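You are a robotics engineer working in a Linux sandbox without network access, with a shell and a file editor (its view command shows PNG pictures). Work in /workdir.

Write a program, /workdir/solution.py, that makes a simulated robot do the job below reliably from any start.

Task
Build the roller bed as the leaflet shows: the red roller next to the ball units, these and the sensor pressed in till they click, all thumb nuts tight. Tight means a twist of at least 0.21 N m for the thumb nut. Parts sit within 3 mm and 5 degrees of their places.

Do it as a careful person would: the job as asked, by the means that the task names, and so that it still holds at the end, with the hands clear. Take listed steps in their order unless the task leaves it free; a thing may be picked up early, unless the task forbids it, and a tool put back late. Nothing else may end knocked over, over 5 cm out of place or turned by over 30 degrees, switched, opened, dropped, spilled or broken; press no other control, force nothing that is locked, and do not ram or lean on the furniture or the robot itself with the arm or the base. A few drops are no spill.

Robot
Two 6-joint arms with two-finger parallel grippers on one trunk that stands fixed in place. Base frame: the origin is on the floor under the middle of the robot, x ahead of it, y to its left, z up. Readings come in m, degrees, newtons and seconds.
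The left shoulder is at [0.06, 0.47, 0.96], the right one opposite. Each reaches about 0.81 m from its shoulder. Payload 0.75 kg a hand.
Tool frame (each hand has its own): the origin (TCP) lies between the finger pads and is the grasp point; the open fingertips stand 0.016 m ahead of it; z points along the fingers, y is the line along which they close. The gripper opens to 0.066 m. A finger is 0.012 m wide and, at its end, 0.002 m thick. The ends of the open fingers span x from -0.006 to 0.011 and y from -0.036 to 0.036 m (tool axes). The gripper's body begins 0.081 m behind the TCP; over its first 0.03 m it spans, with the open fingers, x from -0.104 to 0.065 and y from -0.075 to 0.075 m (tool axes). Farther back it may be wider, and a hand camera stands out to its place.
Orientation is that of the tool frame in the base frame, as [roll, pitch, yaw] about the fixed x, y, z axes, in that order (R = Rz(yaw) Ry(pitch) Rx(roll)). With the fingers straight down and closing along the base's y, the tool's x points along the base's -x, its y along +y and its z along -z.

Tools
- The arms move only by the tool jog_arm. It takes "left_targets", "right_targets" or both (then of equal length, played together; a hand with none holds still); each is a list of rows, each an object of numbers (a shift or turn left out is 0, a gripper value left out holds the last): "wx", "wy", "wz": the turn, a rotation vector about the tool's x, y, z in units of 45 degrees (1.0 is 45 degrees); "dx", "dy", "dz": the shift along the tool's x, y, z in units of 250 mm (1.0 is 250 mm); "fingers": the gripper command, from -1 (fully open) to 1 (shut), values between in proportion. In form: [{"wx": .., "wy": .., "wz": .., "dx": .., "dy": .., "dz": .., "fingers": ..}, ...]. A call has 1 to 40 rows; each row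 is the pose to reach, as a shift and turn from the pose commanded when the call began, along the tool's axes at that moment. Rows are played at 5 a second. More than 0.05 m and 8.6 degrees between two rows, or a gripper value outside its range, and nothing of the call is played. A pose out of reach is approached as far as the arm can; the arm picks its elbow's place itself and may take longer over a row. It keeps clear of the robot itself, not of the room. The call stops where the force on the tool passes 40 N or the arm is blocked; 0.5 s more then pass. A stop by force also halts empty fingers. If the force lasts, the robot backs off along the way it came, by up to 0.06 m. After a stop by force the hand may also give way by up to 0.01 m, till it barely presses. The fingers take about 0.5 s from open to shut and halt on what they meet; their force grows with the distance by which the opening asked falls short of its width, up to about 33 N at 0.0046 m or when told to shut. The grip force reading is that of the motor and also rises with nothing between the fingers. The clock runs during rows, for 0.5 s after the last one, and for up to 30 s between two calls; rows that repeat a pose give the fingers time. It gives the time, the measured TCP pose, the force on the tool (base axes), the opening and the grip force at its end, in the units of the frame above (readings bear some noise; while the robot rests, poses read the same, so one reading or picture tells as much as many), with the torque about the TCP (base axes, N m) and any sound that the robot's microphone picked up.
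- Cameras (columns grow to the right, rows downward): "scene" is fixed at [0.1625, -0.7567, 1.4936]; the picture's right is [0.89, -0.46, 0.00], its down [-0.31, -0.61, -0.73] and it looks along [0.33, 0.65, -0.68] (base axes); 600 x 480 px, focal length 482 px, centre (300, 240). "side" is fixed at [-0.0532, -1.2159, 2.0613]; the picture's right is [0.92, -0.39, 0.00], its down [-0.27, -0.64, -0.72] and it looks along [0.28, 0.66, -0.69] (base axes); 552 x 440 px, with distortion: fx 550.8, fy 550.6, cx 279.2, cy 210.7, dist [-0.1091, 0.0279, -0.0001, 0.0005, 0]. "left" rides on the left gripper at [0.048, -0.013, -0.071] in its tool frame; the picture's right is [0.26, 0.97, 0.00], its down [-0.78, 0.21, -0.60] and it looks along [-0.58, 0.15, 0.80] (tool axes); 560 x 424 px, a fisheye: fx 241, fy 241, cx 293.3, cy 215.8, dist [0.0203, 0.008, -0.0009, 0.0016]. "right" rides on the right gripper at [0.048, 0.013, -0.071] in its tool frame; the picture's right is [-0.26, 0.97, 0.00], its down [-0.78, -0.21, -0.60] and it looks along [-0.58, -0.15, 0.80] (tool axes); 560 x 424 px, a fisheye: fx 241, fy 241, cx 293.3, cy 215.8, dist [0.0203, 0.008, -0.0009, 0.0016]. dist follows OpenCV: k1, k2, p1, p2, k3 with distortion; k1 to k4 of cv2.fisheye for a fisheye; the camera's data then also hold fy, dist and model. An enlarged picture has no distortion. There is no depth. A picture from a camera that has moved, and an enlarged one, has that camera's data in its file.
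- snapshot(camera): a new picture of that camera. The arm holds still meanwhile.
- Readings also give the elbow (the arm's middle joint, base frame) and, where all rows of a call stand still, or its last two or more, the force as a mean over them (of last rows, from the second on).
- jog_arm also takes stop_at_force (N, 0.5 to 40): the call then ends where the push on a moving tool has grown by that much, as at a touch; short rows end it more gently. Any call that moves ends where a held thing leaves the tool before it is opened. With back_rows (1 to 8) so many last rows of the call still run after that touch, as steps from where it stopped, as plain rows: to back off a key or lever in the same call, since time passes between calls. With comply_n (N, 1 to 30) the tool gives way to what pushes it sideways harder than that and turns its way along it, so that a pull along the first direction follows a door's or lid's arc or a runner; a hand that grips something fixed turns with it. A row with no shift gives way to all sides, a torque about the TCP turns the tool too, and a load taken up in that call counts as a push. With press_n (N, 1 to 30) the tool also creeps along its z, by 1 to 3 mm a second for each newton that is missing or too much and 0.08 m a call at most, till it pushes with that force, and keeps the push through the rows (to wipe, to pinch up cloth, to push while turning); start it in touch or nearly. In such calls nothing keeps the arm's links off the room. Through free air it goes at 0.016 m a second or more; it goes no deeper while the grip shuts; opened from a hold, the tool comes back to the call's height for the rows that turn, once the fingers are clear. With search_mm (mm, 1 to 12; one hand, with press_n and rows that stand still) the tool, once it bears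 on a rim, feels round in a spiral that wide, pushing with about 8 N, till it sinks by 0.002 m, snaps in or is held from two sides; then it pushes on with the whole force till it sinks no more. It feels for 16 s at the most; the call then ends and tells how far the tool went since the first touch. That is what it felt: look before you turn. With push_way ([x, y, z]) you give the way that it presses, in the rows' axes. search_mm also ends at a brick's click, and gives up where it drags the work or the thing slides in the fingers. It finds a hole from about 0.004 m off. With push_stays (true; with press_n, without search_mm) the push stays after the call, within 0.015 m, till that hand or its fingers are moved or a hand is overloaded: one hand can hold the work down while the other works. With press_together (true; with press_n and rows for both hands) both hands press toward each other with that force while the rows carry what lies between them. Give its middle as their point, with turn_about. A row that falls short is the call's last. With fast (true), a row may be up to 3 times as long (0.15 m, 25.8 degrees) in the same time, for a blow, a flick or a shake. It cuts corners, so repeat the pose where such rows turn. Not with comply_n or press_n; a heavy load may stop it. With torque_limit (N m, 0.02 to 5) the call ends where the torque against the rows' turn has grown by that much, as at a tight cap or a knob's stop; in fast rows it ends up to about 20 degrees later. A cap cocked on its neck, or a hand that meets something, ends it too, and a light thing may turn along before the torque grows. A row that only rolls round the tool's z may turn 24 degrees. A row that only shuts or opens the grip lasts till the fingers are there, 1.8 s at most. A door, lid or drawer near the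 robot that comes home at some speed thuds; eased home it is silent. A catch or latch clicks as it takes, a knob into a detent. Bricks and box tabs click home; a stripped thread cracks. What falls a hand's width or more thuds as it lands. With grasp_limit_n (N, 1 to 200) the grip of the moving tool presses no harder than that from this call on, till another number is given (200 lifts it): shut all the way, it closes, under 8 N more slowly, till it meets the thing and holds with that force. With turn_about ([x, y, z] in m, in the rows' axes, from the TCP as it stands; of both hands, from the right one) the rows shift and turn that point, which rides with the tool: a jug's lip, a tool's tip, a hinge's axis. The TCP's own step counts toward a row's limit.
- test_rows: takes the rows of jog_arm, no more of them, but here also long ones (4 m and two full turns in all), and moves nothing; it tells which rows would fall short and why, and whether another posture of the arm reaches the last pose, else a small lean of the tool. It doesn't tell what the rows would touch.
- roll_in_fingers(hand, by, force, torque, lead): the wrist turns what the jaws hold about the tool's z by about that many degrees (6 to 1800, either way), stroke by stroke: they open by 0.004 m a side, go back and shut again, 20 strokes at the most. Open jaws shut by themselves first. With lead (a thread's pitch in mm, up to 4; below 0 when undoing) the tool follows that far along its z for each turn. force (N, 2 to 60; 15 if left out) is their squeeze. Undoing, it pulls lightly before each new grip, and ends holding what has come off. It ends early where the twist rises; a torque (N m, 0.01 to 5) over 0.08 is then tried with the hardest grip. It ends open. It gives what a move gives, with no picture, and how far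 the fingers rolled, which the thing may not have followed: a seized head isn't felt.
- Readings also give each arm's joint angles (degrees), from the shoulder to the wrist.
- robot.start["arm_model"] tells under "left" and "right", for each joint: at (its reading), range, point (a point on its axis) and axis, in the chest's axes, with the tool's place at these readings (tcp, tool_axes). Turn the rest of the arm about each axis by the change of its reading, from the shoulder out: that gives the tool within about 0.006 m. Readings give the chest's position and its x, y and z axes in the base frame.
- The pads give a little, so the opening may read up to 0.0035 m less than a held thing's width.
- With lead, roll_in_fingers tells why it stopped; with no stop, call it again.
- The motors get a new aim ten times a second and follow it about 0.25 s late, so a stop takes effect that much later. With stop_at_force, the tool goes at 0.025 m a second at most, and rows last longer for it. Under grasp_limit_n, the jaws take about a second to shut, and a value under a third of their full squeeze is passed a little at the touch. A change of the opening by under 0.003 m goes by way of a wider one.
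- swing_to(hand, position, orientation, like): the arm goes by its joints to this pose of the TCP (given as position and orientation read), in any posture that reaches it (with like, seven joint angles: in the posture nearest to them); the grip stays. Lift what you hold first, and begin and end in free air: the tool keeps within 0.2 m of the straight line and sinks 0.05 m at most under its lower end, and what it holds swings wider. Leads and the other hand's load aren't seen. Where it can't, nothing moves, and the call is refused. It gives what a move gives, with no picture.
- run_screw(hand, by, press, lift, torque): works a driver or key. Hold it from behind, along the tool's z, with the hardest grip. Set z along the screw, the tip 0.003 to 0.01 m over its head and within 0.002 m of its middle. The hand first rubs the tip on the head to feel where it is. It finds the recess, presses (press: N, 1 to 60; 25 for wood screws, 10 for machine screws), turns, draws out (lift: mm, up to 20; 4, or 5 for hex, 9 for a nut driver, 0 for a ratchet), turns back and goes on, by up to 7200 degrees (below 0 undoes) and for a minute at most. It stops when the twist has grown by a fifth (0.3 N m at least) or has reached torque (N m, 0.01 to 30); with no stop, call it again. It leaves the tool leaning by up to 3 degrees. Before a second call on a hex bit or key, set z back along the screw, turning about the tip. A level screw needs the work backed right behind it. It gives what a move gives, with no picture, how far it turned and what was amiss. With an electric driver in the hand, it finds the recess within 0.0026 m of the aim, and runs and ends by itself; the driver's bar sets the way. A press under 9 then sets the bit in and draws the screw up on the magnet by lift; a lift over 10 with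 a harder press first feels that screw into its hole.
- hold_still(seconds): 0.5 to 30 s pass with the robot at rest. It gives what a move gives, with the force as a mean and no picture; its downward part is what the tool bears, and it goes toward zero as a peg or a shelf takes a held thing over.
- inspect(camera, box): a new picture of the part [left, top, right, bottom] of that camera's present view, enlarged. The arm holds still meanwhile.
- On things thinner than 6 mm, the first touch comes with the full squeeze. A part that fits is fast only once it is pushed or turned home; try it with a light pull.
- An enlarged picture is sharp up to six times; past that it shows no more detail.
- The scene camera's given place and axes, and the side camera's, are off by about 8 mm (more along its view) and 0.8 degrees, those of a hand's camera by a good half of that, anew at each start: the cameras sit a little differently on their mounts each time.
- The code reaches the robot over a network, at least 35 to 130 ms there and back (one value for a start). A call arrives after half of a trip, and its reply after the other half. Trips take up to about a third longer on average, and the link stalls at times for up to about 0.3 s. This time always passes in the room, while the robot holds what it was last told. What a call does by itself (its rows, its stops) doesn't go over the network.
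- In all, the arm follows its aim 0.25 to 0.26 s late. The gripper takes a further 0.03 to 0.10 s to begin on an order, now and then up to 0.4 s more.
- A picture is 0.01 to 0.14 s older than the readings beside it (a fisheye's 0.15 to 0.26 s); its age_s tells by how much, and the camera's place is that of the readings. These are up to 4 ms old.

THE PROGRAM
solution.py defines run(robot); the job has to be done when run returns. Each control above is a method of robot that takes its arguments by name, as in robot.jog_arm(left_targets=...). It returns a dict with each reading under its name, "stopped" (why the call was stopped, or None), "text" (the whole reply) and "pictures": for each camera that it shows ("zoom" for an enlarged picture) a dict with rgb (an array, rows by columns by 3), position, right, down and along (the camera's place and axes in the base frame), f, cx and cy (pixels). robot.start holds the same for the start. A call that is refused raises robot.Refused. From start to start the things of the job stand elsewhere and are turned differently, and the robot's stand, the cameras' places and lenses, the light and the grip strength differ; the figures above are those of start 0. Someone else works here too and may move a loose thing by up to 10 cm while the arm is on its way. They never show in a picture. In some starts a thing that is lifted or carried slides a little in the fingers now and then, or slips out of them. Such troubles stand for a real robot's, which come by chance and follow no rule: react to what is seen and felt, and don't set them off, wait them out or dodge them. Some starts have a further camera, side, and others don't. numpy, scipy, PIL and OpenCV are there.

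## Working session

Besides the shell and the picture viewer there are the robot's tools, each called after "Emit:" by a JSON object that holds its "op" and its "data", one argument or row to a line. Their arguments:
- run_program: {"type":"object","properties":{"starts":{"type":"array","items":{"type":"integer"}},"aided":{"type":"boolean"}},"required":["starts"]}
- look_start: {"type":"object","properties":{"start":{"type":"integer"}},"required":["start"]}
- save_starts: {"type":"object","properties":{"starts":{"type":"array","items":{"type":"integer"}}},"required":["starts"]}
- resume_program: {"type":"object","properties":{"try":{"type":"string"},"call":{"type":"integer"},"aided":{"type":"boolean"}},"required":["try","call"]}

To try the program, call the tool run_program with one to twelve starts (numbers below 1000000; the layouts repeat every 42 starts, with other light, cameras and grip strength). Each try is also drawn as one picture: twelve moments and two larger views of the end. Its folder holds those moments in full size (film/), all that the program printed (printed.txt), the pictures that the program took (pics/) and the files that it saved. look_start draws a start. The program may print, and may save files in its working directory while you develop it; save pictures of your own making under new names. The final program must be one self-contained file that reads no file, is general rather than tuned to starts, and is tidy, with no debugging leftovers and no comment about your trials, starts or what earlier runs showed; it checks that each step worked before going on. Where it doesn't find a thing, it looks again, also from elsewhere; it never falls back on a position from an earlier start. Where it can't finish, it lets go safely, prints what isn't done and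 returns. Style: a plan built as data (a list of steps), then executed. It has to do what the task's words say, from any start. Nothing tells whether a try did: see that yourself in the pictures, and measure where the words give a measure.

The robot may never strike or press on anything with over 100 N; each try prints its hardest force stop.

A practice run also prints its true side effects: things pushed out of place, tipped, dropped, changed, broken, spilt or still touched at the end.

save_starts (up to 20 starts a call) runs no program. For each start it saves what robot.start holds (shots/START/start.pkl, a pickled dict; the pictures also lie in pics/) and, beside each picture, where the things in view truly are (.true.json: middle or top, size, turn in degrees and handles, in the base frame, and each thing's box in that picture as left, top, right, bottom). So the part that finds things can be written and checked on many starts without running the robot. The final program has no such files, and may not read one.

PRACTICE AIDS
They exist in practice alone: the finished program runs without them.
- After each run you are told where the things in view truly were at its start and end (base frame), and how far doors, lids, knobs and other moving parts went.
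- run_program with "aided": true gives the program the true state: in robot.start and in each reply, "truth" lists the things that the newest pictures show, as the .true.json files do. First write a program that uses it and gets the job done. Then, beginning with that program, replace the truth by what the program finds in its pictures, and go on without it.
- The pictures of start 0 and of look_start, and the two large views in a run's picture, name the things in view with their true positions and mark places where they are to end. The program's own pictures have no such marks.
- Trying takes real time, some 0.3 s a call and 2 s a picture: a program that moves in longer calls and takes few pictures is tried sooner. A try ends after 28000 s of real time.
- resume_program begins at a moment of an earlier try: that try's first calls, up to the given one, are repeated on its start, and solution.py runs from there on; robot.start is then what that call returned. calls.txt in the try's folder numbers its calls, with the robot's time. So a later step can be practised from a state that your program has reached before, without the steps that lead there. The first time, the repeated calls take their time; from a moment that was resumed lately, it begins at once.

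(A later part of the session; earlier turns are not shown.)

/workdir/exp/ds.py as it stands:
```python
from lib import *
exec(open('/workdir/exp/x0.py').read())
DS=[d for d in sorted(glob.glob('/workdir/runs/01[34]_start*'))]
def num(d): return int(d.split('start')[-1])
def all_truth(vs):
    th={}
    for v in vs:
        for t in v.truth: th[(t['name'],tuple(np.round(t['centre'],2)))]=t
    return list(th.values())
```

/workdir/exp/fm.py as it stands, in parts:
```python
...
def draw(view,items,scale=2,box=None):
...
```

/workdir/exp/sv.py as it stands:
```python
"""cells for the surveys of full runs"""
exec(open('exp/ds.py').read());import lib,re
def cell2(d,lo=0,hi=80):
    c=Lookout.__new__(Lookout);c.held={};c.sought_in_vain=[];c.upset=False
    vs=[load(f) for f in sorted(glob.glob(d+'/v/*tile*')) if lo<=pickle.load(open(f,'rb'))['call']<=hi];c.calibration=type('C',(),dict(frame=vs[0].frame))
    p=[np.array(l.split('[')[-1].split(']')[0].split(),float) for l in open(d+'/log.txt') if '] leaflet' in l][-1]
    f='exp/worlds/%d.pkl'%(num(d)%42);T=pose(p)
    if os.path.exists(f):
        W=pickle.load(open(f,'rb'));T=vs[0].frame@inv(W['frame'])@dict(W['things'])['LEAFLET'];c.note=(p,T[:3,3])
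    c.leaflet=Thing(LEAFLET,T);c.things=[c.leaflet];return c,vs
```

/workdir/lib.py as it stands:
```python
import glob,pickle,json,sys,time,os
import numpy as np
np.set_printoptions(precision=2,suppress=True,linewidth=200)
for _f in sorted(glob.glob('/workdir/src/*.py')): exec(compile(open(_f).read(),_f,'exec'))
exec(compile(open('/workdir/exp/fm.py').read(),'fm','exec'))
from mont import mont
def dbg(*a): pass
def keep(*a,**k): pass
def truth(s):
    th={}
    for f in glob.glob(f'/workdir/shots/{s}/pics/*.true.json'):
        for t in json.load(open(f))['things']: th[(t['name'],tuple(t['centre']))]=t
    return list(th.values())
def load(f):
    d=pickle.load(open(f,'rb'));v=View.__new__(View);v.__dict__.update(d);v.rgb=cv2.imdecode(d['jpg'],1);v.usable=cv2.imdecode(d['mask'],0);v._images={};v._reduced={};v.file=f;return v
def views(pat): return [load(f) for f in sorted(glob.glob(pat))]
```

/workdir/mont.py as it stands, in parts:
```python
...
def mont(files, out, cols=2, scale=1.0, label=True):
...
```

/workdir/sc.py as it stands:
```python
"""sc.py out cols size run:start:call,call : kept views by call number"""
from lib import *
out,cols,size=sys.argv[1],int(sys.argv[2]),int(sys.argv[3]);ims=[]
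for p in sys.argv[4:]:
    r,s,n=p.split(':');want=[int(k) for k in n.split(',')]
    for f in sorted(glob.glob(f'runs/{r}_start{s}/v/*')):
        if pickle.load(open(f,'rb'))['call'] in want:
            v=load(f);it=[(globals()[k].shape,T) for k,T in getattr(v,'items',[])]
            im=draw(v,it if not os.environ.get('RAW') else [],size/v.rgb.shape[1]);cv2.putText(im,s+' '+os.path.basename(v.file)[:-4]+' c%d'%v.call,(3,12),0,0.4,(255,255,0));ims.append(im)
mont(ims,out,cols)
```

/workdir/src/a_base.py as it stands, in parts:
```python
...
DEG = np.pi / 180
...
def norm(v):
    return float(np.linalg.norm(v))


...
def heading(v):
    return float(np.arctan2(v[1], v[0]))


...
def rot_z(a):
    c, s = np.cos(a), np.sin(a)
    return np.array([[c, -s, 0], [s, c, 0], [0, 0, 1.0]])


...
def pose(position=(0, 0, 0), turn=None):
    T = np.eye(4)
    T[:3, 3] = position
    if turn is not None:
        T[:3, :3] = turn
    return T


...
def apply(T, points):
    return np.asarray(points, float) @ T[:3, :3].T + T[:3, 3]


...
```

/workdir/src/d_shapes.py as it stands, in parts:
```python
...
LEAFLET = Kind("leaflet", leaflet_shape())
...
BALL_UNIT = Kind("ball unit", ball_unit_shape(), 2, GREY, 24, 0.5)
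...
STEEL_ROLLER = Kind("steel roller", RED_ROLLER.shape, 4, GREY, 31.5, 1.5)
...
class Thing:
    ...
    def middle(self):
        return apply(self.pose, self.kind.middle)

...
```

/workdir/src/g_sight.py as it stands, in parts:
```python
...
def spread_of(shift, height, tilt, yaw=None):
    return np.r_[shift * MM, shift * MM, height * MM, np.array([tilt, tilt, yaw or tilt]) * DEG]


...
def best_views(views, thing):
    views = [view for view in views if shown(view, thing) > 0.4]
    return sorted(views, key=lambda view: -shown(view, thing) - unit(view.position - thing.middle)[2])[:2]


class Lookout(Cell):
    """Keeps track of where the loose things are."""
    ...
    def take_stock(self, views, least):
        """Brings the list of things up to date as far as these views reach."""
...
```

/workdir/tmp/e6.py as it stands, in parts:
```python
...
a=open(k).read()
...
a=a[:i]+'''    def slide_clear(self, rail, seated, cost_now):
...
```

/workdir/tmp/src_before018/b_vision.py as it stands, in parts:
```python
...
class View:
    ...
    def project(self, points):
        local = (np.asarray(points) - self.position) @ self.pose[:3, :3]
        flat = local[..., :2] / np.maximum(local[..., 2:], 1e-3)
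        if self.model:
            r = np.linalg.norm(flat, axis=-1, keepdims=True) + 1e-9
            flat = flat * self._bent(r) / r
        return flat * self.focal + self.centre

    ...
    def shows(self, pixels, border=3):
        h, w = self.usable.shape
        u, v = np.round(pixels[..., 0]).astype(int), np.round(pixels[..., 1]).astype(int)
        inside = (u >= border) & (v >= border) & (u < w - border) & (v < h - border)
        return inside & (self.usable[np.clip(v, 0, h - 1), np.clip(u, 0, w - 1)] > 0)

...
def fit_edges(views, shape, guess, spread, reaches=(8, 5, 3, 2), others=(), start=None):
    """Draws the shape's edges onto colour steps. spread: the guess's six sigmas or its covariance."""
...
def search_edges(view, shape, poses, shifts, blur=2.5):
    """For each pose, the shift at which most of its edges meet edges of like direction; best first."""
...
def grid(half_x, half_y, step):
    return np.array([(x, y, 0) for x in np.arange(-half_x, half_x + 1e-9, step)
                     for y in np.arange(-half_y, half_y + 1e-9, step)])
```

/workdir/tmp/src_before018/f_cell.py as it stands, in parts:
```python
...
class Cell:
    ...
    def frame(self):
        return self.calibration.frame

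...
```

View /workdir/tmp/a.png

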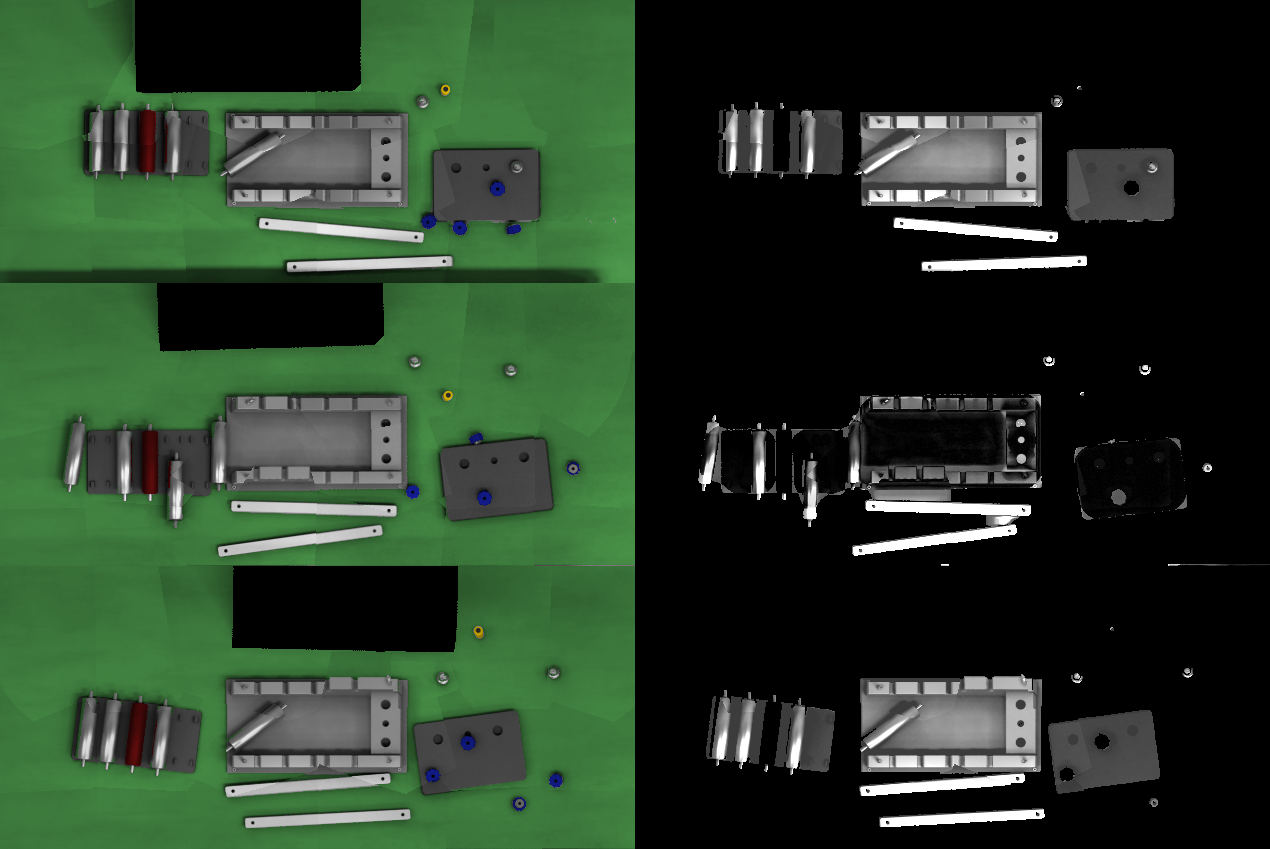

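```bash
cd /workdir && grep -h "] leaflet" runs/01[58]*/log.txt | cut -c1-70; ls runs/018_start175/pics | sed -n '36,46p' | tr '\n' ' '; cat > tmp/q.py <<'E'
exec(open('exp/sv.py').read());ims=[]
for s in (175,177):
    c,vs=cell2('runs/018_start%d'%s)
    for y in (-0.2,0.2):
        P=apply(c.leaflet.pose,(0.02,y,0.03));v=min(vs,key=lambda v:norm(v.project(P)-np.array(v.usable.shape[::-1])/2)+1000*(not v.shows(v.project(P))))
        ims.append(cv2.resize(draw(v,[(LEAFLET.shape,c.leaflet.pose)],0.5),(400,400),interpolation=cv2.INTER_AREA))
    v=views('runs/013_start%d/v/*leaf*'%(s-84))[0];guess=v.frame[:3,3]+(0.17,0,0);poses = [pose(guess, rot_z(a * DEG)) for a in range(-28, 29, 4)]
    fit = max((fit_edges([v], LEAFLET.shape, T, spread_of(20, 1, 0.2, 6), (8, 6, 4, 3, 2)) for T in search_edges(v, LEAFLET.shape, poses, grid(0.12, 0.24, 0.008))[:4]),key=lambda fit: fit.score)
    print(fit.score,fit.count,fit.pose[:3,3]*1000,heading(fit.pose[:,0])/DEG)
    ims.append(cv2.resize(draw(v,[(LEAFLET.shape,fit.pose)],1),(400,400),interpolation=cv2.INTER_AREA))
mont(ims,'tmp/a.png',3)
E
./py tmp/q.py
```

```text
[42 90 6] leaflet 0.9571428298950195 140 [0.79 0.01 0.74]
[42 89 7] leaflet 0.9589040875434875 146 [ 0.76 -0.04  0.74]
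[42 95 7] leaflet 0.8586982488632202 138 [ 0.71 -0.    0.74]
[42 88 7] leaflet 0.935251772403717 139 [0.77 0.06 0.74]
[42 100 8] leaflet 0.8972602486610413 146 [ 0.63 -0.11  0.74]
[42 89 7] leaflet 0.8633310794830322 143 [ 0.61 -0.05  0.74]
[42 95 7] leaflet 0.811039388179779 156 [0.58 0.09 0.74]
[42 95 7] leaflet 0.7879723310470581 159 [0.68 0.01 0.74]
[42 94 6] leaflet 0.8609457612037659 141 [0.73 0.05 0.74]
[42 95 6] leaflet 0.8413792848587036 145 [ 0.65 -0.03  0.74]
[42 91 7] leaflet 0.9216048121452332 144 [0.78 0.1  0.74]
039_left.png 041_left.json 041_left.png 044_left.json 044_left.png 046_left.json 046_left.png 049_left.json 049_left.png 051_left.json 051_left.png 0.7482993006706238 147 [572.73 104.75 741.53] 1.1048535631170697
0.6935628652572632 154 [673.97  13.64 739.83] 1.9008559829239642
```

View /workdir/tmp/a.png

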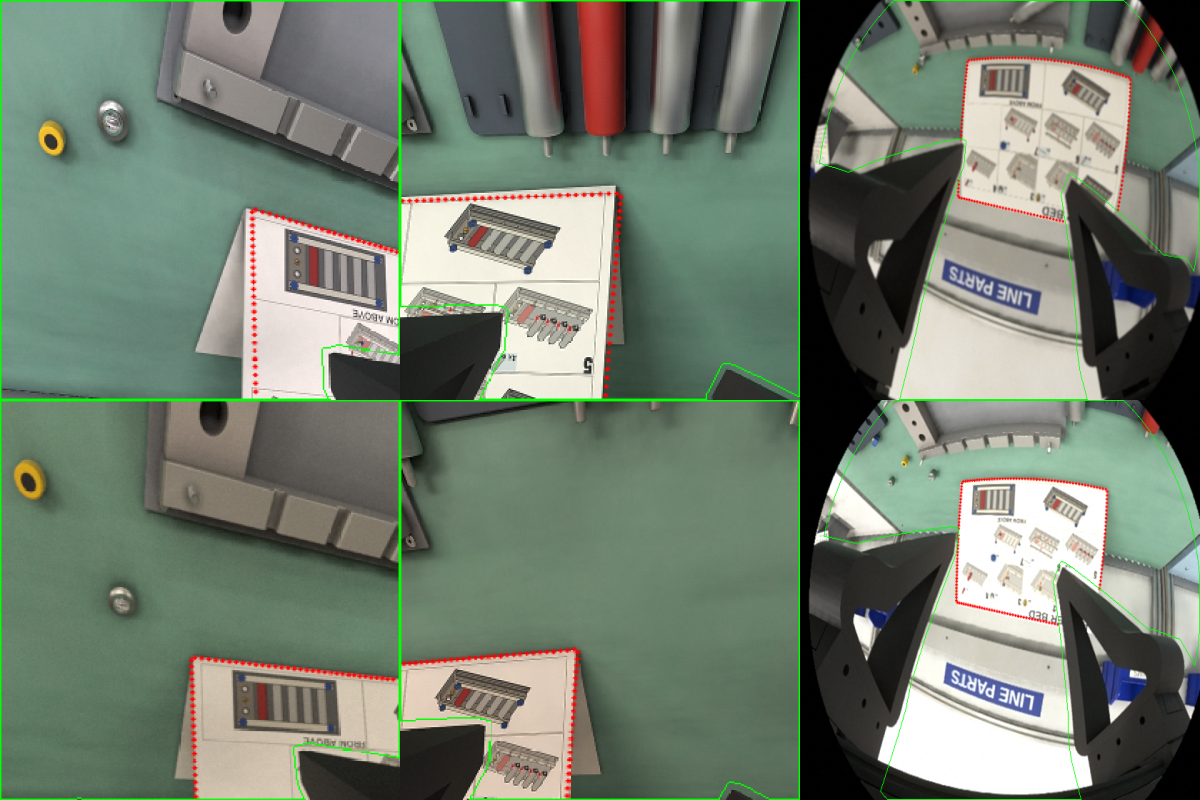

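```bash
cd /workdir && ./lg 018 170 "sight" | awk '/STEP press in the far/{f=1} f' | head -52 | cut -c1-120; cat > tmp/q.py <<'E'
exec(open('exp/sv.py').read());ims=[]
c,vs=cell2('runs/018_start180');old=Lookout.recognise
def crop(v,it,P,h):
    im=draw(v,it,1);u=v.project(P).astype(int);im=np.pad(im,((h,h),(h,h),(0,0)));return cv2.resize(im[u[1]:u[1]+2*h,u[0]:u[0]+2*h],(300,300))
def rec(s,thing,sight,v,*a):
    f=old(s,thing,sight,v,*a)
    if thing.kind is STEEL_ROLLER and norm(thing.middle[:2]-(.47,.143))<.05: print(thing.middle*1000,heading(thing.pose[:,2])/DEG,f.score,apply(f.pose,(0,0,0))*1000);ims.append(crop(v,[(thing.kind.shape,f.pose)],thing.middle,220))
    return f
Lookout.recognise=rec;c.take_stock(vs,.62)
c,vs=cell2('runs/018_start170',700,800);P=np.array([.496,-.313,.758])
for v in best_views(vs[:19],Thing(BALL_UNIT,pose(P))): ims.append(crop(v,[],P,100))
mont(ims,'tmp/a.png',4)
E
./py tmp/q.py
```

```text
[103 226 40] STEP press in the far ball unit
[105 229 41] study ball unit 0.90 1.00 [0.49 0.17 -0.8] [-0.03 -0.01 1]
[106 229 47] leg ball unit right -10 cost 0.9+1.0 then 0.0 [140 36 24] [0 0 1]
[108 239 47] close right ball unit 1.00 n 139 [-0.18 -0.57 -0.91 0.06 -0.77 0]
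[114 249 47] at grip [-1.28 -0.31 -1.34]
[115 251 47] shut [22.4]
[118 254 47] close right ball unit 0.78 n 128 [4.21 -0.42 1.49 -0.76 -12.57 0.32]
[122 265 47] close right ball unit 0.64 n 127 [-1.14 1.14 -6.54 3.4 -1.61 -0.18]
[124 268 47] hover [-0.08 -0.03 -0.43] ['[141 42 58] y62 t13']
[125 271 47] lowered [-0.96 -0.28 -4.05] [-1 -1.1 2.2]
[126 272 47] down [-1.4 -0.36 -3.75] [-2.9 -1.8 4.9]
[127 274 47] press 6 [2.08 -1.17 -1.09] [-0.84 0.74 12.92]
[128 275 47] press 11 [4.8 -2.35 1.74] [-6.73 -2.14 13.21]
[129 276 47] press 16 [5.56 -2.49 3.3] [-6.73 -1.11 19.29]
[130 278 47] press 21 [5.97 -2.52 3.23] [-3.02 -0.04 12.76]
[135 289 47] seated? ball unit 0.36 [-2.69 -3.59 -4.4] 2.0
[138 293 48] seated? ball unit 0.24 [-4.33 -4.6 -4.57] 1.2
[141 298 48] seated? ball unit 0.48 [-2.49 -3.33 -6.56] 4.0
[141 298 48] TROUBLE the ball unit is not in its hole
[181 408 131] stock ball unit 0.67 [402.99 -285.41 814.23] 0.96
[181 408 131] STEP press in the far ball unit
[183 442 137] study ball unit 0.64 1.00 [-26.16 17.36 -30.53] [0.93 0 0.37]
[185 453 141] study ball unit 0.13 1.00 [-3.92 9.34 -5.16] [1 0.07 -0]
[187 461 147] study ball unit 0.49 1.00 [-26.34 -0.78 -11.79] [0.99 0.01 0.12]
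[187 461 147] TROUBLE the ball unit is not where it was
[227 575 245] STEP press in the far ball unit
[229 609 246] study ball unit 0.78 1.00 [2.13 -1.4 -0.21] [-0.02 0.01 1]
[230 609 250] leg ball unit right -10 cost 0.1+1.0 then 0.0 [140 36 24] [0 0 1]
[232 617 250] close right ball unit 0.90 n 152 [1.73 -0.49 -2.7 -2.52 -7.79 -0.01]
[234 621 250] at grip [0.27 0.33 0.09]
[235 623 250] shut [22.5]
[238 626 250] close right ball unit 0.91 n 125 [-0.93 0 2.66 -0.48 -1.21 -0]
[242 632 251] close right ball unit 0.84 n 112 [-2.15 0.17 1.65 0.63 7.55 0.12]
[249 643 251] SOUND heard: snap
[251 646 251] hover [-10.7 14.78 -5.7] ['[141 40 39] y56 t0', '[156 50 60] y-35 t19']
[252 650 251] lowered [-15.56 15.74 -13.2] [2.1 -5.5 7.5]
[253 653 251] pushed [-16.58 17.26 -11.32] [7.1 -5.2 9.2]
[254 655 251] SOUND heard: pop
[256 655 251] close right ball unit 0.29 n 132 [-1.18 2.58 1.75 3.19 -8.79 0.32]
[257 655 251] wider 0.35 [-5.85 9.96 -10.41 -4.31 -16.81 -6.2]
[266 669 251] hover [0.4 -0.51 1.85] ['[141 40 40] y60 t0', '[153 57 60] y-46 t54']
[267 671 251] SOUND heard: snap
[267 671 251] lowered [-3.69 -0.05 -5.57] [15 4.7 4.5]
[268 673 251] down [-3.82 0.17 -5.23] [13.1 2.5 7.4]
[270 677 251] STEP press in the near ball unit
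[310 794 353] stock ball unit 0.85 [452.66 -312.44 774.97] -0.36
[312 829 358] study ball unit 0.32 1.00 [27.42 0.41 1.32] [-0.73 -0.5 0.47]
[314 839 364] study ball unit 0.53 1.00 [-4.85 -27.25 -26.09] [-0 0.9 0.45]
[316 848 368] study ball unit 0.17 0.98 [9.71 -16.26 -21.89] [0.25 -0.97 0.04]
[316 848 369] TROUBLE the ball unit is not where it was
[356 961 451] STEP press in the near ball unit
[396 1105 541] stock ball unit 0.83 [453.45 -312.57 775.39] -0.37
[465.84 158.47 755.64] 125.00000000000001 0.32944145798683167 [470.94 162.18 766.59]
[465.84 158.47 755.64] 125.00000000000001 0.31139519810676575 [467.3  155.6  759.11]
```

View /workdir/tmp/a.png

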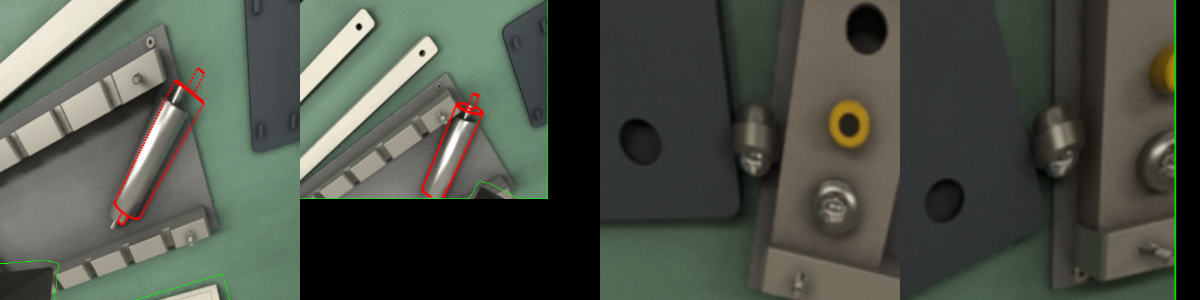

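```bash
cd /workdir && ./py sc.py tmp/a.png 4 300 018:170:118,122,135,138; RAW=1 ./py sc.py tmp/b.png 4 300 018:170:118,122,135,138; ./py - <<'E'
import cv2,numpy as np
cv2.imwrite('/workdir/tmp/a.png',np.vstack([cv2.imread('/workdir/tmp/a.png'),cv2.imread('/workdir/tmp/b.png')]))
E
./rng 018 170 120 141 | grep sight
```

```text
[121 265 47] sight right doubt 1.6 score 0.80 n 530 [1]
[134 289 47] sight right doubt 1.5 score 0.81 n 659 [2]
[137 293 48] sight right doubt 1.5 score 0.71 n 798 [3]
[140 298 48] sight right doubt 1.5 score 0.78 n 498 [1]
```

View /workdir/tmp/a.png

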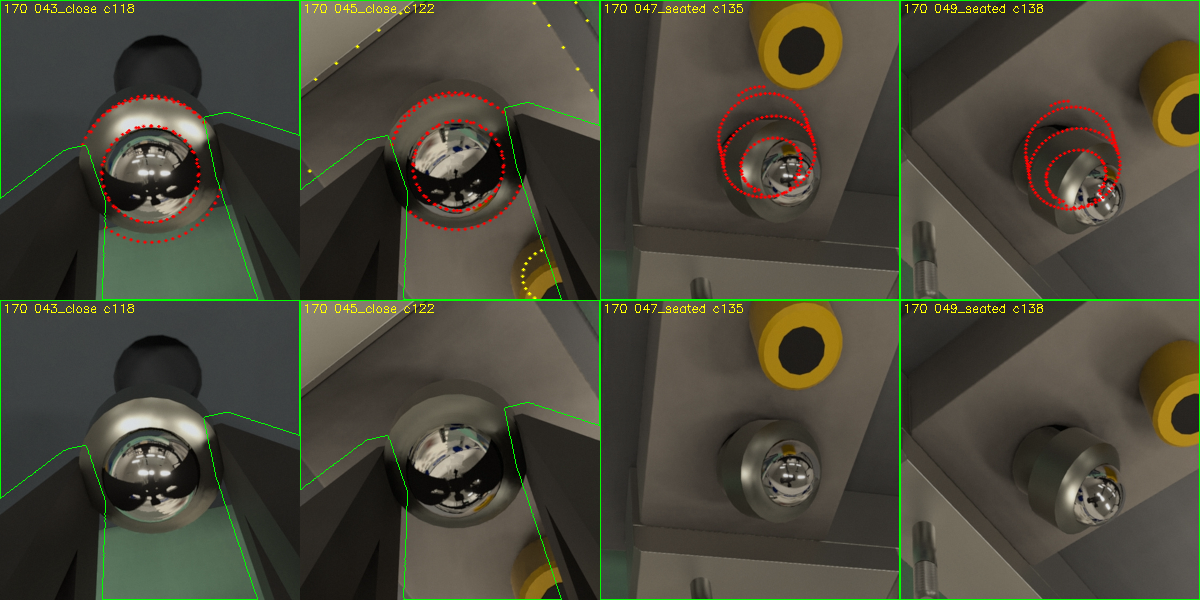

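```bash
cd /workdir && ls && wc -l src/* && cat build.sh && cat src/a_base.py
```

```text
__pycache__
build.sh
dev.py
exp
lg
lib.py
mock.py
mont.py
pics
py
rng
runs
sc.py
shots
show.py
solution.py
src
start0
tab.py
tmp
   106 src/a_base.py
   329 src/b_vision.py
   299 src/c_arm.py
   189 src/d_shapes.py
    90 src/e_calib.py
   195 src/f_cell.py
   366 src/g_sight.py
   183 src/h_plan.py
   445 src/i_skills.py
    64 src/j_main.py
  2266 total
#!/bin/sh
cd /workdir; cat src/*.py dev.py "$@" > solution.py; python3 -m py_compile solution.py
"""Builds the roller bed: sensor, ball units, rollers, guide rails, thumb nuts."""
import collections
import contextlib
import copy
import functools
import itertools

import cv2
import numpy as np
from scipy.spatial.transform import Rotation

MM = 0.001
DEG = np.pi / 180
UP = np.array([0.0, 0.0, 1.0])
HANDS = ("left", "right")
BENCH = 0.74


# ---------------------------------------------------------------- geometry

def unit(v):
    return v / (np.linalg.norm(v, axis=-1, keepdims=True) + 1e-12)


def norm(v):
    return float(np.linalg.norm(v))


def level(v):
    return unit(np.array([v[0], v[1], 0.0]))


def heading(v):
    return float(np.arctan2(v[1], v[0]))


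def wrap(angle, period=2 * np.pi):
    return (angle + period / 2) % period - period / 2


def rot_x(a):
    c, s = np.cos(a), np.sin(a)
    return np.array([[1.0, 0, 0], [0, c, -s], [0, s, c]])


def rot_y(a):
    c, s = np.cos(a), np.sin(a)
    return np.array([[c, 0, s], [0, 1.0, 0], [-s, 0, c]])


def rot_z(a):
    c, s = np.cos(a), np.sin(a)
    return np.array([[c, -s, 0], [s, c, 0], [0, 0, 1.0]])


def rot(vector):
    return cv2.Rodrigues(np.asarray(vector, float))[0]


def rotvec(matrix):
    return Rotation.from_matrix(matrix[:3, :3]).as_rotvec()


def rot_between(a, b):
    axis = np.cross(a, b)
    return rot(unit(axis) * np.arctan2(norm(axis), a @ b))


def pose(position=(0, 0, 0), turn=None):
    T = np.eye(4)
    T[:3, 3] = position
    if turn is not None:
        T[:3, :3] = turn
    return T


def inv(T):
    return pose(-T[:3, :3].T @ T[:3, 3], T[:3, :3].T)


def apply(T, points):
    return np.asarray(points, float) @ T[:3, :3].T + T[:3, 3]


def shifted(T, by):
    return pose(T[:3, 3] + by, T[:3, :3])


def nudged(T, twist):
    """T shifted by twist[:3] and turned about its own origin by twist[3:]."""
    return pose(T[:3, 3] + twist[:3], rot(twist[3:]) @ T[:3, :3])


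def twist_between(A, B):
    return np.r_[B[:3, 3] - A[:3, 3], rotvec(B[:3, :3] @ A[:3, :3].T)]


def turned_about(T, point, turn):
    return pose(point + turn @ (T[:3, 3] - point), turn @ T[:3, :3])


def axes_from(z, y):
    x = unit(np.cross(y, z))
    return np.column_stack([x, np.cross(unit(z), x), unit(z)])
```

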